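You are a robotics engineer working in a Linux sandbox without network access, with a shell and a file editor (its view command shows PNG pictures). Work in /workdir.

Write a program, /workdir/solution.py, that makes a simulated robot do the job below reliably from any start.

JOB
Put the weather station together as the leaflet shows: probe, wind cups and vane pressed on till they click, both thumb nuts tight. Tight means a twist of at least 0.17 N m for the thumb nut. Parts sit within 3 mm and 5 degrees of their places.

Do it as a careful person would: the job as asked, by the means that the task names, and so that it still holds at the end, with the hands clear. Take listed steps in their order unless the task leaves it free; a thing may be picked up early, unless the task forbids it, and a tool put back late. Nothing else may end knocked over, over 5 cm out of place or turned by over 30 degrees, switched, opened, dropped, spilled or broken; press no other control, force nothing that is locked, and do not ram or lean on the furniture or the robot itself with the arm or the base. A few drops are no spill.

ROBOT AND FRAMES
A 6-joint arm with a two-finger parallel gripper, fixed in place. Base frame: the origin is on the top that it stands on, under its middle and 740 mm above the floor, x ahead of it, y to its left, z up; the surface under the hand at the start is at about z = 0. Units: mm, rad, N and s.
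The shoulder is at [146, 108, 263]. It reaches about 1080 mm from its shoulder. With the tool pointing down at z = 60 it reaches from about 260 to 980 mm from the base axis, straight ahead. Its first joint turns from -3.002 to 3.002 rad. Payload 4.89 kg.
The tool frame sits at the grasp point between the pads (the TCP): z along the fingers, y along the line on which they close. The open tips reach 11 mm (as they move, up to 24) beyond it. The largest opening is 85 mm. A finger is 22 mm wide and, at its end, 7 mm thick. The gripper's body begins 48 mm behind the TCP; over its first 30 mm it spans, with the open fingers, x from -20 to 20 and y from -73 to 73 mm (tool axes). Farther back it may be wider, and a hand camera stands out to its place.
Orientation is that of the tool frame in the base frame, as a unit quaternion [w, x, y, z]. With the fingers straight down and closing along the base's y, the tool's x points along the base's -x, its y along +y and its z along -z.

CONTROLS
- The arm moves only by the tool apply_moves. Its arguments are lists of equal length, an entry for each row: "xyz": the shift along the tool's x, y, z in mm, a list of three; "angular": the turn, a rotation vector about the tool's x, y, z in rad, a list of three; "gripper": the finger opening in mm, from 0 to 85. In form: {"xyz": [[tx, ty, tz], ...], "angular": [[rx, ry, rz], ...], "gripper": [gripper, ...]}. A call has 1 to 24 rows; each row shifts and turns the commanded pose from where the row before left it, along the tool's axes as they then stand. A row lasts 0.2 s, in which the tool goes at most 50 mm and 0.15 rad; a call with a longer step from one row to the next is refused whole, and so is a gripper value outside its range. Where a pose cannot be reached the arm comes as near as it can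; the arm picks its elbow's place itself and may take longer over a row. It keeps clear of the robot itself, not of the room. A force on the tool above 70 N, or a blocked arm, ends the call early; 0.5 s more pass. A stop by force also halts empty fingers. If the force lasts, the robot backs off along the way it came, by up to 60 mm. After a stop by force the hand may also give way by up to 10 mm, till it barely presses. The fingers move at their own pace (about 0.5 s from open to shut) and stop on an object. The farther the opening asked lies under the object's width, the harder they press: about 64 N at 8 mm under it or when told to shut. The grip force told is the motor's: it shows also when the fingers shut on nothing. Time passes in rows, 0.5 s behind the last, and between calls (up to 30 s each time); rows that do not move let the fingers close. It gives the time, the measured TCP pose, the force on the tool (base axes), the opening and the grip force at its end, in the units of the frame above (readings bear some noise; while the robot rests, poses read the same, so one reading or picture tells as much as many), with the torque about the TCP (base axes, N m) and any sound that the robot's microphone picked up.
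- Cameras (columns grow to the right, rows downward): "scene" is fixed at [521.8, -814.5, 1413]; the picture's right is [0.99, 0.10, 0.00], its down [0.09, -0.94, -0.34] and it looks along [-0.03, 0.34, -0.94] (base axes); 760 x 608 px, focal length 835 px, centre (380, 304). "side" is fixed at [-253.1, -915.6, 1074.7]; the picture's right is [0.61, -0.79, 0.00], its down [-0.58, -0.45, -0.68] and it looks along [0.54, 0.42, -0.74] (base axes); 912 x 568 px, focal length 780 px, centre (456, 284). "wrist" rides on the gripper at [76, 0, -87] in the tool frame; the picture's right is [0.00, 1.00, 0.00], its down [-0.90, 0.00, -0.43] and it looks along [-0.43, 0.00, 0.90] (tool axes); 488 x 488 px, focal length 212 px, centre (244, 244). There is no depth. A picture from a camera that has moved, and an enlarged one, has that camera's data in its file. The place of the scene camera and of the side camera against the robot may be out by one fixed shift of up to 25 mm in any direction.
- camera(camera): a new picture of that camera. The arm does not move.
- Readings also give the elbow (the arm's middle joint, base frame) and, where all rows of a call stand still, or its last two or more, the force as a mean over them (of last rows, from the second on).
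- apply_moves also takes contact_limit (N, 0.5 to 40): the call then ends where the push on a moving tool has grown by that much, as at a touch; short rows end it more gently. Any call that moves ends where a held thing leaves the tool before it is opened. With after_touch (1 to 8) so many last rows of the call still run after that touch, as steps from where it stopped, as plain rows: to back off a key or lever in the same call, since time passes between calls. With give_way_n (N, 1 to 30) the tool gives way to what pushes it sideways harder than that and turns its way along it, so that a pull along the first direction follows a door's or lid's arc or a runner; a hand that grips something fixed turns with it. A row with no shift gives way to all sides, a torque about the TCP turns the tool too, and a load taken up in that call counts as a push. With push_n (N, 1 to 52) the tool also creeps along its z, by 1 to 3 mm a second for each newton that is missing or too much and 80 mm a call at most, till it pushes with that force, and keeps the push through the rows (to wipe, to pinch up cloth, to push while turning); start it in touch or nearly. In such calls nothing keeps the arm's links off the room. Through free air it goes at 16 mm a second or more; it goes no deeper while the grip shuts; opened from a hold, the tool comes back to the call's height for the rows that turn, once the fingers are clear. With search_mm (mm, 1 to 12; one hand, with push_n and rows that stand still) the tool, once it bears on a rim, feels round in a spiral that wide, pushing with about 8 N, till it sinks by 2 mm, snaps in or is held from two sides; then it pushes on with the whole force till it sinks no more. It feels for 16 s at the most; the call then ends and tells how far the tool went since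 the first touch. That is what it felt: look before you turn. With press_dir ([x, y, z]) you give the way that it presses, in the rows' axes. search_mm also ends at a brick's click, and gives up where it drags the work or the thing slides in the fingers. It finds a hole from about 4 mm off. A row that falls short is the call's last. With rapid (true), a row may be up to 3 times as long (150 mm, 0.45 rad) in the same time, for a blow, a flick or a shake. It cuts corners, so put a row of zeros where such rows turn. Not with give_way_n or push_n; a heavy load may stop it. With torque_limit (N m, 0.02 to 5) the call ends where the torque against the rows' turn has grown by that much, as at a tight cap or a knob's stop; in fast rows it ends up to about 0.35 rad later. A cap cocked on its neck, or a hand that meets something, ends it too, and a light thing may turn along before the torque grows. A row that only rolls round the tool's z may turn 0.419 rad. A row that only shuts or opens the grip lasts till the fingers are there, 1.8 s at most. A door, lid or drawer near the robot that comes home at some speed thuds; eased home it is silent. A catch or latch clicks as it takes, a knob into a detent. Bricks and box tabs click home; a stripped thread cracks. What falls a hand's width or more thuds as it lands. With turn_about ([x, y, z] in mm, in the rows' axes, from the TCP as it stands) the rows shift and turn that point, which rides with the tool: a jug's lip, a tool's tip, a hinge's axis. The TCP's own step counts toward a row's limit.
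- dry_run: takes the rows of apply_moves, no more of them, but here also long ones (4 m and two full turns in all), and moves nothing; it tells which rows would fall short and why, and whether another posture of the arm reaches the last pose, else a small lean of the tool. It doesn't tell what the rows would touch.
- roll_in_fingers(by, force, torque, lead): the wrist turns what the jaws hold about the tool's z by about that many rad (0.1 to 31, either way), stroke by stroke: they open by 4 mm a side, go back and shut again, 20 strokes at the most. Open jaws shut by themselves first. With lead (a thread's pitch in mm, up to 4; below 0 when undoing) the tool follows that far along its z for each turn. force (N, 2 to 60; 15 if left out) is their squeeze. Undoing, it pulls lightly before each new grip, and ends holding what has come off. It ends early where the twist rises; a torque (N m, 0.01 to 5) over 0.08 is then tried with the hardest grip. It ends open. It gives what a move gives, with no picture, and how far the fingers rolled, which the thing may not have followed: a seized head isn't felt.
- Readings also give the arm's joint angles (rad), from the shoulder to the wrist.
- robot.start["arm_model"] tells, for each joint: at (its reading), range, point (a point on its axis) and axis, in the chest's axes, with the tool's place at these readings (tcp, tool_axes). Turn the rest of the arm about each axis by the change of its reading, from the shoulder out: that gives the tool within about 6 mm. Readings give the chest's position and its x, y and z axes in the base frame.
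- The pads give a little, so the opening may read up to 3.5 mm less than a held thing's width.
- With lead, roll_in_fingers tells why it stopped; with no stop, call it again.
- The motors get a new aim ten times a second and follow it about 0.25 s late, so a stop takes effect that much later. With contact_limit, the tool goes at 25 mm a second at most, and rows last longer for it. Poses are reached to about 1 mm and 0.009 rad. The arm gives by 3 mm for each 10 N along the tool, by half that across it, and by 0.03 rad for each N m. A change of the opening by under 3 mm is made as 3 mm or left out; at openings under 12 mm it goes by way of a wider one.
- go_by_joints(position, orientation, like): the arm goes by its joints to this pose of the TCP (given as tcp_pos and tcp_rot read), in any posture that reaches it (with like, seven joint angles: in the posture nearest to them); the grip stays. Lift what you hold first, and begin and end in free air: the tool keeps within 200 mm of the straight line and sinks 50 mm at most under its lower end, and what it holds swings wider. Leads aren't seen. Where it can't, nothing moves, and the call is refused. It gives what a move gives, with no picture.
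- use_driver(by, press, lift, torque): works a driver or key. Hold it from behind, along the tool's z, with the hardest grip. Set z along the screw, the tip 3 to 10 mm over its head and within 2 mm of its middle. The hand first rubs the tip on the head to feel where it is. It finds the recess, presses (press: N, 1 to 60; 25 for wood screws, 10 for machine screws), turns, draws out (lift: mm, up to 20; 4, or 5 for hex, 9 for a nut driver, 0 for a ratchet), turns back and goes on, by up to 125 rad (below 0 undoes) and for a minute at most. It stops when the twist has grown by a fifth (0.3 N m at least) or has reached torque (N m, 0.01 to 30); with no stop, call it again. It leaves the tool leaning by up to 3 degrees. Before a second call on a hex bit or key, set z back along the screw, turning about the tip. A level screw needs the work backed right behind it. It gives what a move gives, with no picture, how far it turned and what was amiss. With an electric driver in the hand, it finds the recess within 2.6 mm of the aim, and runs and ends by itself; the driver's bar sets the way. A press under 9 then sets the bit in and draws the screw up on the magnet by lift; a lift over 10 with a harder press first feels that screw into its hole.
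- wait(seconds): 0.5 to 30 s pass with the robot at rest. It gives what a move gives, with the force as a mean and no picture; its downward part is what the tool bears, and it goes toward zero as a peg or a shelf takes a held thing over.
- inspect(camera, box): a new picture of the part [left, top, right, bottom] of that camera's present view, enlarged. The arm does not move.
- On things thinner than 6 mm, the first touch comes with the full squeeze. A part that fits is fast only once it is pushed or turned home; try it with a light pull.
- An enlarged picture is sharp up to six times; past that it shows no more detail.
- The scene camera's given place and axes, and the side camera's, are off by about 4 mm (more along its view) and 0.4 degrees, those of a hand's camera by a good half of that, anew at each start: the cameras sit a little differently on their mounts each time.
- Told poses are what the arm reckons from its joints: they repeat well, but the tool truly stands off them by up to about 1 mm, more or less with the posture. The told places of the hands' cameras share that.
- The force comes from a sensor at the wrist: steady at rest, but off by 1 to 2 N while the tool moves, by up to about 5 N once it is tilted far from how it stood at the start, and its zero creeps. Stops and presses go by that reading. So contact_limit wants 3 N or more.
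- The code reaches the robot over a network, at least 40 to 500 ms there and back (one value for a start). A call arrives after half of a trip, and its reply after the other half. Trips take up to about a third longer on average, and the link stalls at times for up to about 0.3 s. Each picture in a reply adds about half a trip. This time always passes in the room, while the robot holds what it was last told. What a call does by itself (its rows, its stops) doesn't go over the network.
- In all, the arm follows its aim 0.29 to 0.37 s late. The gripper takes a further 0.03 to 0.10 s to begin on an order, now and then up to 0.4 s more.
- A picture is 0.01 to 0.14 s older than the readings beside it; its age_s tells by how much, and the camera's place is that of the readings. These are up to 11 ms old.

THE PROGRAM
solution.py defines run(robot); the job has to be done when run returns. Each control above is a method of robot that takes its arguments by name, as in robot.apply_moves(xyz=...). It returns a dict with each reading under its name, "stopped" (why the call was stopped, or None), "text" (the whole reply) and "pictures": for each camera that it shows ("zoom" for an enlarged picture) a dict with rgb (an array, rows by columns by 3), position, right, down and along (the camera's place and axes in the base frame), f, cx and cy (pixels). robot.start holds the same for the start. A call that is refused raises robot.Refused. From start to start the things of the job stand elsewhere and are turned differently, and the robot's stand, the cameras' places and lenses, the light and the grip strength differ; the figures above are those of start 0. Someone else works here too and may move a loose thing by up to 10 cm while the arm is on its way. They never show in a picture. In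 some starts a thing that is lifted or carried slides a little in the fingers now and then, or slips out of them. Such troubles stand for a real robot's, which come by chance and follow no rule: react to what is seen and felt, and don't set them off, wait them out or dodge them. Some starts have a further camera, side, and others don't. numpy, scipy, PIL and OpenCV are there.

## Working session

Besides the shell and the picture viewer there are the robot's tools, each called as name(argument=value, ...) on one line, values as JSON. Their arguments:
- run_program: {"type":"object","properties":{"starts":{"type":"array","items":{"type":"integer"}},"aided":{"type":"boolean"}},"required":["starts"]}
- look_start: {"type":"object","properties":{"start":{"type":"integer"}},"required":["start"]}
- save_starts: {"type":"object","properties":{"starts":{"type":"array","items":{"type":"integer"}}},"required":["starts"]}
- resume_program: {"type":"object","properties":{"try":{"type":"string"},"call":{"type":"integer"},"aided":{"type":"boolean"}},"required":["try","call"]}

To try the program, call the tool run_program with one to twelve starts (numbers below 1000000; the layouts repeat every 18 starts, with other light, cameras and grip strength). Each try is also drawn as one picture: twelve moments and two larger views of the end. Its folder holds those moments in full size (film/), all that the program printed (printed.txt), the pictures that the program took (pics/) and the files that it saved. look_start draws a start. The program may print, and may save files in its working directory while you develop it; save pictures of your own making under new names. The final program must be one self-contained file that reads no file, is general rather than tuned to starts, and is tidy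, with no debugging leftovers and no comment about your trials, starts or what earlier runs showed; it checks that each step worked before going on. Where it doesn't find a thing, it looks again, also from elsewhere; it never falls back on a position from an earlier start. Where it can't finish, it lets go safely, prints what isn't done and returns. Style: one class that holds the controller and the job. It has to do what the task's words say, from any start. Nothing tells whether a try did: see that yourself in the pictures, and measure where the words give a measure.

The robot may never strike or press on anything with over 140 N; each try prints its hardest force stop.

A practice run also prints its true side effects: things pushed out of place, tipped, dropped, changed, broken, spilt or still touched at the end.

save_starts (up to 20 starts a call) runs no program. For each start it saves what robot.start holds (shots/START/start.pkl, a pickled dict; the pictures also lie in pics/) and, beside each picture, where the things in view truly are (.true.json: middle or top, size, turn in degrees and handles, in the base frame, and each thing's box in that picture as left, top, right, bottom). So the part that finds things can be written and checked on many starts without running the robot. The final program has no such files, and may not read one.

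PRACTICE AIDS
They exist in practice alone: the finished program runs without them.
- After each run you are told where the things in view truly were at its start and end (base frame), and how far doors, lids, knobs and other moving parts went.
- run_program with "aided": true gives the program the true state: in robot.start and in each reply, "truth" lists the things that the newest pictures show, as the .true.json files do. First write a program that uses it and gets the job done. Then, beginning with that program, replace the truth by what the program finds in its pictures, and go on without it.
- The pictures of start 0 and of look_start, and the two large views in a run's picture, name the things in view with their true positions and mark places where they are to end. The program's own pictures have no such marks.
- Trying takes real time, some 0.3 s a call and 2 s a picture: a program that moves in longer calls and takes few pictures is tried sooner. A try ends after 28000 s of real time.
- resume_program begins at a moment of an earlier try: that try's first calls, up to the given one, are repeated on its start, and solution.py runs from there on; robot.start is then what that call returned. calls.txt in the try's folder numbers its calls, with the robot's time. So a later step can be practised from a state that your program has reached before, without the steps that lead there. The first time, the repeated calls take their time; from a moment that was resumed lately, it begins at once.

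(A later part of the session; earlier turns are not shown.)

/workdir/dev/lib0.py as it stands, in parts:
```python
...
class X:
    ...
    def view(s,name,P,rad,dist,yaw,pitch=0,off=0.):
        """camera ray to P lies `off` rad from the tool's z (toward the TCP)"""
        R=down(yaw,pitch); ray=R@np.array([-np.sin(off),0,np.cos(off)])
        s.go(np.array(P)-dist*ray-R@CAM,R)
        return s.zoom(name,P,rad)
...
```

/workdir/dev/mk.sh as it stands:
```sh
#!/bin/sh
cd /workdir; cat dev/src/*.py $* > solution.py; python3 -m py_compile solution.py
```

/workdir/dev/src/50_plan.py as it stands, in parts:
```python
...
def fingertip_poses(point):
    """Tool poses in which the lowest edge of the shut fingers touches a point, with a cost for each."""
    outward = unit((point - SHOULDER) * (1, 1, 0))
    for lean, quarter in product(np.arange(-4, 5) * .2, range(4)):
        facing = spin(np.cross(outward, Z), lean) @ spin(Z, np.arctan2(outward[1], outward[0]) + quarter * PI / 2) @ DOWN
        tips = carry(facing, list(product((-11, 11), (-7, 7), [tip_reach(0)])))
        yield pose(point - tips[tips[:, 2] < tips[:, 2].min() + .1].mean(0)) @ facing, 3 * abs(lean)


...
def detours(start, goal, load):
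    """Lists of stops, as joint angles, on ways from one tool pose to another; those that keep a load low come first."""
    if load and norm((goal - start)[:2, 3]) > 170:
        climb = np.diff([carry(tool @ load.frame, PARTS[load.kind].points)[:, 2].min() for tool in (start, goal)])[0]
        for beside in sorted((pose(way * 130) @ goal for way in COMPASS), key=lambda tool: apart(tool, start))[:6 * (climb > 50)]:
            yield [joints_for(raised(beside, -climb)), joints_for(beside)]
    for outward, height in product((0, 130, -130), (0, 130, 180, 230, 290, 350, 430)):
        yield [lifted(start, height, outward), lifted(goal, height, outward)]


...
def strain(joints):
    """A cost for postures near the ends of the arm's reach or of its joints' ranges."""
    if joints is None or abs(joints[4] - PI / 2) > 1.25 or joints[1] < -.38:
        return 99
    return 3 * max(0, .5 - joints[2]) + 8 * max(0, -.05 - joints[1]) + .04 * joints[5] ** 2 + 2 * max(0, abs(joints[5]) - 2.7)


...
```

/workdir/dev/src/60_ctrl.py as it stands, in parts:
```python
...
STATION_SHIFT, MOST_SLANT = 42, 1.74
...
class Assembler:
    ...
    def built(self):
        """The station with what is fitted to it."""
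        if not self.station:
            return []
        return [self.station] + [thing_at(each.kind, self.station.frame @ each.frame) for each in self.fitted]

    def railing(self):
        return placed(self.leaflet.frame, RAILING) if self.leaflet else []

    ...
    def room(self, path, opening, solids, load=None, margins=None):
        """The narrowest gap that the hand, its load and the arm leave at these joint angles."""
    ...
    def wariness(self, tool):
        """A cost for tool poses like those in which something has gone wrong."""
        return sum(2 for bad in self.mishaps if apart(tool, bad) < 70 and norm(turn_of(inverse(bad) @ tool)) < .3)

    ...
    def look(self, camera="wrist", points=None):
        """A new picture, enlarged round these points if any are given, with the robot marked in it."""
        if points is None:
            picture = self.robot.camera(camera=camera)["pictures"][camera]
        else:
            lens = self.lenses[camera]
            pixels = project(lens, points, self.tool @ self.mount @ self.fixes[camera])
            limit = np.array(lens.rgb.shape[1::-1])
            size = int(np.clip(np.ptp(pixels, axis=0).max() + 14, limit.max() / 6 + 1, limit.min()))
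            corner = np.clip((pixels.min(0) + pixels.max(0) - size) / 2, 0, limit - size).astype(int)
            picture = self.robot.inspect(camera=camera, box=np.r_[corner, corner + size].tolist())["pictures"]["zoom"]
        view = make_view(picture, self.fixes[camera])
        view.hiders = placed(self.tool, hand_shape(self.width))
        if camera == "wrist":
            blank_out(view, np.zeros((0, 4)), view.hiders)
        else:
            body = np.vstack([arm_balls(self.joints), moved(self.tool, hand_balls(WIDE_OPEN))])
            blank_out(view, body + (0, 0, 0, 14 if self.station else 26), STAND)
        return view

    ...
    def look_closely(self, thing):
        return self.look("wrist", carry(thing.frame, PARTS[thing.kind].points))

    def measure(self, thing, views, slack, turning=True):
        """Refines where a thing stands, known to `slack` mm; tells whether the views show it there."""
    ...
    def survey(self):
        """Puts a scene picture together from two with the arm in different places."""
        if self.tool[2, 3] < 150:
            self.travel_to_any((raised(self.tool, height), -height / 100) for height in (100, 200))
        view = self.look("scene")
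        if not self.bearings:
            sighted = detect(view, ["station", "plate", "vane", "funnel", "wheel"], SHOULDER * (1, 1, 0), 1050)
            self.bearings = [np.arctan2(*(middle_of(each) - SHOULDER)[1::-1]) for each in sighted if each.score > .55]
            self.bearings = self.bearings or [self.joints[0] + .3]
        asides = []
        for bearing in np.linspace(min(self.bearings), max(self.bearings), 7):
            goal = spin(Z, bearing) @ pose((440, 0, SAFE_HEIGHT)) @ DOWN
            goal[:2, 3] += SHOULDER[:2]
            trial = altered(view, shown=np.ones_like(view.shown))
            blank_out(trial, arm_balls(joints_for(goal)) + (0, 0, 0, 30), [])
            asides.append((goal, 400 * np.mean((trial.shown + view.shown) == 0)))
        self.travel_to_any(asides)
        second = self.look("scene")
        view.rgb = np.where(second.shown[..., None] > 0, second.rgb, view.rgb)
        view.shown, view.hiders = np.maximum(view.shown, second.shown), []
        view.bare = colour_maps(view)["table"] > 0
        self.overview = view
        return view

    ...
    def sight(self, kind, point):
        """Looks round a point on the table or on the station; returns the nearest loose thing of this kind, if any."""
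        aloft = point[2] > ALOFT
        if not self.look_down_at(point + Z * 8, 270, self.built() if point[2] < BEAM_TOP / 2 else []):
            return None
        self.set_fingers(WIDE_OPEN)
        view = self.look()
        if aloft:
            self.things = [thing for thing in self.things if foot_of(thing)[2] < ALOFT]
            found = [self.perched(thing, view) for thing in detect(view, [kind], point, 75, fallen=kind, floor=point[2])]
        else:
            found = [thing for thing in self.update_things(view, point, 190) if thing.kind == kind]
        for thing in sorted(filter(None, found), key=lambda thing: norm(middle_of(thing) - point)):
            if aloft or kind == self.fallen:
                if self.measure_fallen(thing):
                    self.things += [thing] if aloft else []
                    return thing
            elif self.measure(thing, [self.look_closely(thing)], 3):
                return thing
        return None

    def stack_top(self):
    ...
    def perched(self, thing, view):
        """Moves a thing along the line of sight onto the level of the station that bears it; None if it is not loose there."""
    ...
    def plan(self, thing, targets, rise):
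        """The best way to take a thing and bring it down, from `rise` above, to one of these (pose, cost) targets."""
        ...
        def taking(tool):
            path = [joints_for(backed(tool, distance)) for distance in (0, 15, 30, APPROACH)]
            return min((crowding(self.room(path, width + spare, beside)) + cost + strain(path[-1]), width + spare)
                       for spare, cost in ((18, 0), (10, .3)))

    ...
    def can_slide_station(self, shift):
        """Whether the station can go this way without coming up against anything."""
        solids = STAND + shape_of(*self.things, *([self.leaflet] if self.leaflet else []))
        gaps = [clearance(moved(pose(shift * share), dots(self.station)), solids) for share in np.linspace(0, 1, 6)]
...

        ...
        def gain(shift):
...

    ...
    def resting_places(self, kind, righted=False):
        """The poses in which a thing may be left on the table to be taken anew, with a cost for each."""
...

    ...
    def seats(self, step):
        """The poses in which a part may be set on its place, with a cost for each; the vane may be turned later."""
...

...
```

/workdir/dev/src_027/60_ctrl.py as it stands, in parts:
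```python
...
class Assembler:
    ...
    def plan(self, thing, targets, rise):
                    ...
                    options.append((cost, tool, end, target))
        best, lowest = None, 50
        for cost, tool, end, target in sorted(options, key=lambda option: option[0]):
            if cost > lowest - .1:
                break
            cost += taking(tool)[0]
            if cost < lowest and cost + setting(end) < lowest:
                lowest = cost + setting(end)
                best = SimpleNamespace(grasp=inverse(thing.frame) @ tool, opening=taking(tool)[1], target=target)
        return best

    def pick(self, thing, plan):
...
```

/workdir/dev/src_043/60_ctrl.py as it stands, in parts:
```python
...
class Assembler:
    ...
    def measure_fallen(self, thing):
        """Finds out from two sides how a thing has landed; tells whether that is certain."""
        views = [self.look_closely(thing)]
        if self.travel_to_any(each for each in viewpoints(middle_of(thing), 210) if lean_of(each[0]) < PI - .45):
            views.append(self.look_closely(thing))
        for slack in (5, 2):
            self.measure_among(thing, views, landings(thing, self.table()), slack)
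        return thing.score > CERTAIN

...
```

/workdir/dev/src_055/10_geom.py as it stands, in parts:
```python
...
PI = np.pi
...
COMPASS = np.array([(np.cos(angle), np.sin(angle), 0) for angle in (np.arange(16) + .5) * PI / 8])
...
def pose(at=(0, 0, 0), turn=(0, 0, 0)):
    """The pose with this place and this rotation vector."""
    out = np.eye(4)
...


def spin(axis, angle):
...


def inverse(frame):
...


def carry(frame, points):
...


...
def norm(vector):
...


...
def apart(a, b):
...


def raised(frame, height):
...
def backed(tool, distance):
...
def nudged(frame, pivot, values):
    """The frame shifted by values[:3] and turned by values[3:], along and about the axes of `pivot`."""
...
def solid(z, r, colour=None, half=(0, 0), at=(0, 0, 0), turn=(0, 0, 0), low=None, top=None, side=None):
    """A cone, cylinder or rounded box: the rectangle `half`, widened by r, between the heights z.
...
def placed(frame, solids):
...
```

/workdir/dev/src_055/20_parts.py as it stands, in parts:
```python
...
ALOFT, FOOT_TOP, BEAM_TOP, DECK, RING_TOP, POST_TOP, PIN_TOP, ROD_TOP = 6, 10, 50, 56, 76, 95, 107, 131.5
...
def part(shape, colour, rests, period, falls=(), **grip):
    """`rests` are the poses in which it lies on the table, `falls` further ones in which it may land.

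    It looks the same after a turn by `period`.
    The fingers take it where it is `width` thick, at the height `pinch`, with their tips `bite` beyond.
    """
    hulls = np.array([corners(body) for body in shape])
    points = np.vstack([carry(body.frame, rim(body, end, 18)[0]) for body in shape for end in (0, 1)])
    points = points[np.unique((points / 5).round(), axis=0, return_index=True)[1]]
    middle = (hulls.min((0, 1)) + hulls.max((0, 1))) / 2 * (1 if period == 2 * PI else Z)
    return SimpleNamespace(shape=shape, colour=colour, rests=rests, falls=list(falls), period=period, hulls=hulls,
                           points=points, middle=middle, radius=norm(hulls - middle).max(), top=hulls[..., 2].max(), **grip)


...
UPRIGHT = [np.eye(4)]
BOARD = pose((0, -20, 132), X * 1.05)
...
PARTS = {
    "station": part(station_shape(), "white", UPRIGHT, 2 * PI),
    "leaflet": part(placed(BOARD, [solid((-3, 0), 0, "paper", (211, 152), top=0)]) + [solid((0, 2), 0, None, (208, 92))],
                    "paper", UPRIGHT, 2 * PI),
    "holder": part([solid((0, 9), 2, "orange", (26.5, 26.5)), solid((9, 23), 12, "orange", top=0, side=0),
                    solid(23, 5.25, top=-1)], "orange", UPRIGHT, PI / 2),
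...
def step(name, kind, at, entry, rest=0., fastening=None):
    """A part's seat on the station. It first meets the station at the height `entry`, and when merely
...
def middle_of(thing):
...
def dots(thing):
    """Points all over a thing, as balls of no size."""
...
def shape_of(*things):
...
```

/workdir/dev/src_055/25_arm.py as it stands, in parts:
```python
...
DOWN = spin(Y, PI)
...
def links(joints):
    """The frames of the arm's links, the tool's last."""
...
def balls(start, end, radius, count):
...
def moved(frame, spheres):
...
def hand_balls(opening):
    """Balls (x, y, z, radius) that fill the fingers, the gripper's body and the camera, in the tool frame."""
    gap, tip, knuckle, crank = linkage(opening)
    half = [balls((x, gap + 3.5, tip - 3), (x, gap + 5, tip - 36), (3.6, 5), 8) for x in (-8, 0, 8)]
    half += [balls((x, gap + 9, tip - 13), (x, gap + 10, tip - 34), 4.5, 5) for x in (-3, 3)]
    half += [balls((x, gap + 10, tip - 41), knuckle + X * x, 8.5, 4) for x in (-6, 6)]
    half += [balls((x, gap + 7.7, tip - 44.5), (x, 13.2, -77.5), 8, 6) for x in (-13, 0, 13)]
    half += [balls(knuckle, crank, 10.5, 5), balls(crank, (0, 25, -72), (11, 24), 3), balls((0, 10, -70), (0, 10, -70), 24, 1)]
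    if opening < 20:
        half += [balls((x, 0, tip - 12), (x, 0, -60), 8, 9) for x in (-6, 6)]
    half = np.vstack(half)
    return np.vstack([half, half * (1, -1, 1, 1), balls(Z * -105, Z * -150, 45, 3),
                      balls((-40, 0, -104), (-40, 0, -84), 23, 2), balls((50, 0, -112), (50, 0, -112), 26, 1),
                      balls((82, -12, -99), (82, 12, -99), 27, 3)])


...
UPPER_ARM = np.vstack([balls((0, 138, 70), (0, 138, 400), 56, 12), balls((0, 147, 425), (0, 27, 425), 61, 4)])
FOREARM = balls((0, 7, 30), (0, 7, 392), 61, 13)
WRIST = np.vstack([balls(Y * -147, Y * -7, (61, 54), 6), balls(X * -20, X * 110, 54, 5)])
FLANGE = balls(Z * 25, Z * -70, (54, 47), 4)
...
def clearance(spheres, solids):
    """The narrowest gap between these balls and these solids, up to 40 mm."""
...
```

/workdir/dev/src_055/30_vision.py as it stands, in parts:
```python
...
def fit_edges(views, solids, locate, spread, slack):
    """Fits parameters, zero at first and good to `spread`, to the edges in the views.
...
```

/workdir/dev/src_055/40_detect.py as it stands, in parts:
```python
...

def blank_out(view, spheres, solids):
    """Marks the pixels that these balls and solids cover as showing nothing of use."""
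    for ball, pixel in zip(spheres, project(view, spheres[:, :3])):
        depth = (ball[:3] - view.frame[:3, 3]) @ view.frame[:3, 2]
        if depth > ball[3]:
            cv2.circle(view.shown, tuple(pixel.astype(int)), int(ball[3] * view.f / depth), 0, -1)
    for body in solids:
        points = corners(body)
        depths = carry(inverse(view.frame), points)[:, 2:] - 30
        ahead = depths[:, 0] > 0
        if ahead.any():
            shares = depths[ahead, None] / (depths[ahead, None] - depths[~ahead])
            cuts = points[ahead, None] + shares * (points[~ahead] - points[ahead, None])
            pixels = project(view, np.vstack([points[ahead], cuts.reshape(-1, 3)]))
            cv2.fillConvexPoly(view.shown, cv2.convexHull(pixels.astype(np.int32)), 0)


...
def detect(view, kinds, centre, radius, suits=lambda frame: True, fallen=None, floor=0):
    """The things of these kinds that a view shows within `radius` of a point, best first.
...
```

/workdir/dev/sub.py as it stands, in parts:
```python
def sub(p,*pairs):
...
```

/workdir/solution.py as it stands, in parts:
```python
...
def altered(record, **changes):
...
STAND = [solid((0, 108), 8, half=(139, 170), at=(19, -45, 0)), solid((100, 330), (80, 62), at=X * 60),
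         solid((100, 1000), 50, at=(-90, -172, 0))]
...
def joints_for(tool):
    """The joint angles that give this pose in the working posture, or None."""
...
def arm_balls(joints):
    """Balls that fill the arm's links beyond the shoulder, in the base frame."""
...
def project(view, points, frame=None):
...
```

```bash
cd /workdir; cat > /tmp/ed.py <<'EOF'
exec(open('/workdir/dev/sub.py').read())
sub('60_ctrl.py',('''            elif self.measure(thing, [self.look_closely(thing)], 3):
                return thing
        return None
''','''            else:
                views = [self.look_closely(thing)]
                if any(self.measure(thing, views, slack) for slack in (3, 6)):
                    return thing
        return None
'''),('''            trial = altered(view, shown=np.ones_like(view.shown))
            blank_out(trial, arm_balls(joints_for(goal)) + (0, 0, 0, 30), [])
            asides.append((goal, 400 * np.mean((trial.shown + view.shown) == 0)))
''','''            if (joints := joints_for(goal)) is not None:
                trial = altered(view, shown=np.ones_like(view.shown))
                blank_out(trial, spheres=arm_balls(joints) + (0, 0, 0, 30))
                asides.append((goal, 400 * np.mean((trial.shown + view.shown) == 0)))
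'''),('blank_out(view, np.zeros((0, 4)), ','blank_out(view, '),
('blank_out(view, body + (0, 0, 0, 14 if self.station else 26), STAND)','blank_out(view, STAND, body + (0, 0, 0, 14 if self.station else 26))'))
sub('40_detect.py',('def blank_out(view, spheres, solids):\n    """Marks the pixels that these balls and solids cover as showing nothing of use."""\n    for ball, pixel in zip(spheres, project(view, spheres[:, :3])):',
'def blank_out(view, solids=(), spheres=()):\n    """Marks the pixels that these solids and balls cover as showing nothing of use."""\n    for ball in spheres:'),
('tuple(pixel.astype(int)), int(ball[3] * view.f / depth), 0, -1)','tuple(project(view, ball[:3]).astype(int)), int(ball[3] * view.f / depth), 0, -1)'))
EOF
python3 /tmp/ed.py; dev/mk.sh; awk 'length>120{print FILENAME":"FNR": "$0}' dev/src/*.py | sed 's/dev.src.//' ; python3 -m pyflakes solution.py 2>&1 | head; python3 - <<'EOF'
import re,ast
s=open('/workdir/solution.py').read(); t=ast.parse(s)
names=set()
for n in ast.walk(t):
    if isinstance(n,ast.FunctionDef): names.add(n.name)
for n in t.body:
    if isinstance(n,ast.Assign):
        for m in ast.walk(n.targets[0]):
            if isinstance(m,ast.Name): names.add(m.id)
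print([n for n in names if len(re.findall(r'\b'+n+r'\b',s))<2])
EOF
```

```text
10_geom.py:126:     return SimpleNamespace(z=z, r=r, colour=colour, half=np.array(half, float), frame=frame, low=low, top=top, side=side,
10_geom.py:185:     return [altered(body, z=body.z + (-margin, margin), r=body.r + margin, size=body.size + 2 * margin) for body in solids]
20_parts.py:51:     boom = [solid((-44, 32), 0, "red", (3, 3)), solid((-60, -44), 5.45, top=0, side=0), solid((-74.5, -60), (.3, 5.45), side=0)]
20_parts.py:70:                            points=points, middle=middle, radius=norm(hulls - middle).max(), top=hulls[..., 2].max(), **grip)
20_parts.py:100:     "leaflet": part(placed(BOARD, [solid((-3, 0), 0, "paper", (211, 152), top=0)]) + [solid((0, 2), 0, None, (208, 92))],
25_arm.py:80:     half += [balls(knuckle, crank, 10.5, 5), balls(crank, (0, 25, -72), (11, 24), 3), balls((0, 10, -70), (0, 10, -70), 24, 1)]
25_arm.py:91:     return np.vstack([moved(link, spheres) for link, spheres in zip(links(joints), (UPPER_ARM, FOREARM, WRIST, FLANGE))])
40_detect.py:184:     return [altered(thing, frame=raised(thing.frame, floor)) for thing in kept if norm((middle_of(thing) - centre)[:2]) < radius]
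50_plan.py:72:         facing = spin(np.cross(outward, Z), lean) @ spin(Z, np.arctan2(outward[1], outward[0]) + quarter * PI / 2) @ DOWN
50_plan.py:104:         for beside in sorted((pose(way * 130) @ goal for way in COMPASS), key=lambda tool: apart(tool, start))[:6 * (climb > 50)]:
50_plan.py:124:     return 3 * max(0, .5 - joints[2]) + 8 * max(0, -.05 - joints[1]) + .04 * joints[5] ** 2 + 2 * max(0, abs(joints[5]) - 2.7)
60_ctrl.py:93:         solids = STAND + self.railing() + shape_of(*self.built(), *(each for each in self.things if each is not without))
60_ctrl.py:148:         ranked = [(cost + np.abs(joints - self.joints)[[0, 3, 4, 5]].sum() / 3 + strain(joints) + self.wariness(goal), k, goal)
60_ctrl.py:150:         return any(map(self.travel, islice((goal for cost, _, goal in sorted(ranked) if cost < 99 and suits(goal)), 30)))
60_ctrl.py:214:         """Measures a thing from each of these (pose, handicap) starts and keeps the best; tells whether that convinces."""
60_ctrl.py:300:             values, share = fit_edges([view], PARTS["leaflet"].shape, lambda v, seen: (nudged(start, start, v), seen.frame),
60_ctrl.py:311:             found = detect(view, ["leaflet"], middle_of(known), 150, lambda frame: frame[:3, 0] @ known.frame[:3, 0] > .8)
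60_ctrl.py:328:         """Slides the leaflet aside, for the time being, if it stands where the shoulder's housing would sweep it off."""
60_ctrl.py:401:             found = [self.perched(thing, view) for thing in detect(view, [kind], point, 75, fallen=kind, floor=point[2])]
60_ctrl.py:425:         """Moves a thing along the line of sight onto the level of the station that bears it; None if it is not loose there."""
60_ctrl.py:429:             if clearance(np.array([[*(foot + shift - 2 * Z), PARTS[thing.kind].radius / 4]]), shape_of(*self.built())) < 0:
60_ctrl.py:497:             options += [(totals[k], tool, ends[k], frames[k]) for k in np.flatnonzero((slants < MOST_SLANT) & (totals < 50))]
60_ctrl.py:504:                     best, least = SimpleNamespace(grasp=inverse(thing.frame) @ tool, opening=taking(tool)[1], target=target), cost
60_ctrl.py:549:             values, share = fit_edges([view], model.shape, lambda v, seen: (self.tool @ nudged(start, pivot, v), seen.frame),
60_ctrl.py:568:         """Slides a thing toward open table with the shut finger tips pressed on its top; tells whether there was a way."""
60_ctrl.py:633:         column = np.vstack([dots(thing) * (1, 1, 0, 0) + (0, 0, height, 0) for height in (FOOT_TOP, BEAM_TOP, POST_TOP)])
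60_ctrl.py:641:             if gain(shift) > 10 and norm(self.station_shift + shift) < 3.5 * STATION_SHIFT and self.can_slide_station(shift):
60_ctrl.py:658:             helps = self.plan(thing, self.seats(step), step.rise) or self.plan(thing, self.resting_places(thing.kind), 0)
60_ctrl.py:704:             return self.room([joints_for(raised(goal, -25)), joints_for(backed(goal, 25))], self.width + 10, solids) > -.5
python3.13: No module named pyflakes
['__init__', 'run']
```

```bash
cd /workdir; cat > /tmp/ed.py <<'EOF'
exec(open('/workdir/dev/sub.py').read())
sub('10_geom.py',
('''    return SimpleNamespace(z=z, r=r, colour=colour, half=np.array(half, float), frame=frame, low=low, top=top, side=side,
                           middle=carry(frame, Z * z.mean()), size=np.hypot(norm(half) + r.max(), np.ptp(z) / 2))''',
'''    return SimpleNamespace(z=z, r=r, colour=colour, half=np.array(half, float), frame=frame,
                           low=low, top=top, side=side, middle=carry(frame, Z * z.mean()),
                           size=np.hypot(norm(half) + r.max(), np.ptp(z) / 2))'''),
('''r=body.r + margin, size=body.size + 2 * margin) for body in solids]''','''r=body.r + margin, size=body.size + 2 * margin)
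            for body in solids]'''))
sub('20_parts.py',
('''5.45, top=0, side=0), solid((-74.5, -60), (.3, 5.45), side=0)]''','''5.45, top=0, side=0),
            solid((-74.5, -60), (.3, 5.45), side=0)]'''),
('''    return SimpleNamespace(shape=shape, colour=colour, rests=rests, falls=list(falls), period=period, hulls=hulls,
                           points=points, middle=middle, radius=norm(hulls - middle).max(), top=hulls[..., 2].max(), **grip)''',
'''    return SimpleNamespace(shape=shape, colour=colour, rests=rests, falls=list(falls), period=period,
                           hulls=hulls, points=points, middle=middle, radius=norm(hulls - middle).max(),
                           top=hulls[..., 2].max(), **grip)'''),
('''    "leaflet": part(placed(BOARD, [solid((-3, 0), 0, "paper", (211, 152), top=0)]) + [solid((0, 2), 0, None, (208, 92))],
                    "paper", UPRIGHT, 2 * PI),''','''    "leaflet": part(placed(BOARD, [solid((-3, 0), 0, "paper", (211, 152), top=0)])
                    + [solid((0, 2), 0, half=(208, 92))], "paper", UPRIGHT, 2 * PI),'''))
sub('25_arm.py',
('''    half += [balls(knuckle, crank, 10.5, 5), balls(crank, (0, 25, -72), (11, 24), 3), balls((0, 10, -70), (0, 10, -70), 24, 1)]''',
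 '''    half += [balls(knuckle, crank, 10.5, 5), balls(crank, (0, 25, -72), (11, 24), 3), [(0, 10, -70, 24)]]'''),
('balls((50, 0, -112), (50, 0, -112), 26, 1)','[(50, 0, -112, 26)]'),
('''    return np.vstack([moved(link, spheres) for link, spheres in zip(links(joints), (UPPER_ARM, FOREARM, WRIST, FLANGE))])''',
 '''    return np.vstack([moved(*pair) for pair in zip(links(joints), (UPPER_ARM, FOREARM, WRIST, FLANGE))])'''))
sub('40_detect.py',
('''    return [altered(thing, frame=raised(thing.frame, floor)) for thing in kept if norm((middle_of(thing) - centre)[:2]) < radius]''',
'''    return [altered(thing, frame=raised(thing.frame, floor))
            for thing in kept if norm((middle_of(thing) - centre)[:2]) < radius]'''))
sub('50_plan.py',
('''    for lean, quarter in product(np.arange(-4, 5) * .2, range(4)):
        facing = spin(np.cross(outward, Z), lean) @ spin(Z, np.arctan2(outward[1], outward[0]) + quarter * PI / 2) @ DOWN
''','''    for lean, yaw in product(np.arange(-4, 5) * .2, np.arctan2(outward[1], outward[0]) + np.arange(4) * PI / 2):
        facing = spin(np.cross(outward, Z), lean) @ spin(Z, yaw) @ DOWN
'''),
('''        climb = np.diff([carry(tool @ load.frame, PARTS[load.kind].points)[:, 2].min() for tool in (start, goal)])[0]
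        for beside in sorted((pose(way * 130) @ goal for way in COMPASS), key=lambda tool: apart(tool, start))[:6 * (climb > 50)]:
            yield [joints_for(raised(beside, -climb)), joints_for(beside)]
''','''        low, high = (carry(tool @ load.frame, PARTS[load.kind].points)[:, 2].min() for tool in (start, goal))
        if high - low > 50:
            besides = sorted((pose(way * 130) @ goal for way in COMPASS), key=lambda tool: apart(tool, start))
            for beside in besides[:6]:
                yield [joints_for(raised(beside, low - high)), joints_for(beside)]
'''),
('''    return 3 * max(0, .5 - joints[2]) + 8 * max(0, -.05 - joints[1]) + .04 * joints[5] ** 2 + 2 * max(0, abs(joints[5]) - 2.7)''',
'''    lift, elbow, roll = joints[1], joints[2], abs(joints[5])
    return 3 * max(0, .5 - elbow) + 8 * max(0, -.05 - lift) + .04 * roll ** 2 + 2 * max(0, roll - 2.7)'''))
sub('60_ctrl.py',
('''        solids = STAND + self.railing() + shape_of(*self.built(), *(each for each in self.things if each is not without))
''','''        loose = [thing for thing in self.things if thing is not without]
        solids = STAND + self.railing() + shape_of(*self.built(), *loose)
'''),
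('''        ranked = [(cost + np.abs(joints - self.joints)[[0, 3, 4, 5]].sum() / 3 + strain(joints) + self.wariness(goal), k, goal)
                  for k, (goal, cost) in enumerate(choices) if (joints := joints_for(goal)) is not None]
        return any(map(self.travel, islice((goal for cost, _, goal in sorted(ranked) if cost < 99 and suits(goal)), 30)))
''','''        ranked = []
        for goal, cost in choices:
            if (joints := joints_for(goal)) is not None:
                way = np.abs(joints - self.joints)[[0, 3, 4, 5]].sum() / 3
                ranked.append((cost + way + strain(joints) + self.wariness(goal), goal))
        goals = (goal for cost, goal in sorted(ranked, key=lambda each: each[0]) if cost < 99 and suits(goal))
        return any(map(self.travel, islice(goals, 30)))
'''),
('"""Measures a thing from each of these (pose, handicap) starts and keeps the best; tells whether that convinces."""',
 '"""Measures a thing from these (pose, handicap) starts and keeps the best; tells whether that convinces."""'),
('''            values, share = fit_edges([view], PARTS["leaflet"].shape, lambda v, seen: (nudged(start, start, v), seen.frame),
''','''            values, share = fit_edges([view], PARTS["leaflet"].shape,
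                                      lambda v, seen: (nudged(start, start, v), seen.frame),
'''),
('''            found = detect(view, ["leaflet"], middle_of(known), 150, lambda frame: frame[:3, 0] @ known.frame[:3, 0] > .8)
''','''            along = known.frame[:3, 0]
            found = detect(view, ["leaflet"], middle_of(known), 150, lambda frame: frame[:3, 0] @ along > .8)
'''),
("if it stands where the shoulder's housing would sweep it off.","if the shoulder's housing would sweep it off."),
('''            found = [self.perched(thing, view) for thing in detect(view, [kind], point, 75, fallen=kind, floor=point[2])]
''','''            found = detect(view, [kind], point, 75, fallen=kind, floor=point[2])
            found = [self.perched(thing, view) for thing in found]
'''),
('"""Moves a thing along the line of sight onto the level of the station that bears it; None if it is not loose there."""',
 '"""The thing moved along the line of sight onto the level of the station that bears it loosely, if any."""'),
('''            if clearance(np.array([[*(foot + shift - 2 * Z), PARTS[thing.kind].radius / 4]]), shape_of(*self.built())) < 0:
''','''            beneath = np.array([[*(foot + shift - 2 * Z), PARTS[thing.kind].radius / 4]])
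            if clearance(beneath, shape_of(*self.built())) < 0:
'''),
('''            options += [(totals[k], tool, ends[k], frames[k]) for k in np.flatnonzero((slants < MOST_SLANT) & (totals < 50))]
''','''            possible = np.flatnonzero((slants < MOST_SLANT) & (totals < 50))
            options += [(totals[k], tool, ends[k], frames[k]) for k in possible]
'''),
('''                    best, least = SimpleNamespace(grasp=inverse(thing.frame) @ tool, opening=taking(tool)[1], target=target), cost
''','''                    best = SimpleNamespace(grasp=inverse(thing.frame) @ tool, opening=taking(tool)[1], target=target)
                    least = cost
'''),
('''            values, share = fit_edges([view], model.shape, lambda v, seen: (self.tool @ nudged(start, pivot, v), seen.frame),
                                      freedom * np.array([slack, .3, slack / 2, .01, slack / 40, slack / 120]), slack)
''','''            spread = freedom * np.array([slack, .3, slack / 2, .01, slack / 40, slack / 120])
            values, share = fit_edges([view], model.shape,
                                      lambda v, seen: (self.tool @ nudged(start, pivot, v), seen.frame), spread, slack)
'''),
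('"""Slides a thing toward open table with the shut finger tips pressed on its top; tells whether there was a way."""',
 '"""Slides a thing toward open table with the shut fingers pressed on its top; tells whether it did."""'),
('''        column = np.vstack([dots(thing) * (1, 1, 0, 0) + (0, 0, height, 0) for height in (FOOT_TOP, BEAM_TOP, POST_TOP)])
''','''        footprint = dots(thing) * (1, 1, 0, 0)
        column = np.vstack([footprint + (0, 0, height, 0) for height in (FOOT_TOP, BEAM_TOP, POST_TOP)])
'''),
('''            if gain(shift) > 10 and norm(self.station_shift + shift) < 3.5 * STATION_SHIFT and self.can_slide_station(shift):
''','''            near_home = norm(self.station_shift + shift) < 3.5 * STATION_SHIFT
            if gain(shift) > 10 and near_home and self.can_slide_station(shift):
'''),
('''            helps = self.plan(thing, self.seats(step), step.rise) or self.plan(thing, self.resting_places(thing.kind), 0)
''','''            helps = (self.plan(thing, self.seats(step), step.rise)
                     or self.plan(thing, self.resting_places(thing.kind), 0))
'''),
('''            return self.room([joints_for(raised(goal, -25)), joints_for(backed(goal, 25))], self.width + 10, solids) > -.5
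''','''            path = [joints_for(raised(goal, -25)), joints_for(backed(goal, 25))]
            return self.room(path, self.width + 10, solids) > -.5
'''))
EOF
python3 /tmp/ed.py; dev/mk.sh; awk 'length>120{print FILENAME":"FNR": "$0}' dev/src/*.py | sed 's/dev.src.//'
```

```text
(no output)
```

```bash
cd /workdir; timeout 500 python3 dev/t_fall.py "(0,)" 1 "(9,)" 2>&1 | tail -8; grep -n "blank_out" dev/*.py | head -5; dev/mk.sh dev/hooks.py dev/e6.py
```

```text
0 vane 0 [359.  81.] OK 0s
dev/t_det.py:8:    blank_out(v,B+(0,0,0,15),STAND)
dev/t_det.py:13:    blank_out(v,np.zeros((0,4)),[b for t in st[:1]+lf for b in placed(t.frame,PARTS[t.kind].shape[:1 if t.kind=='leaflet' else 99])])
```

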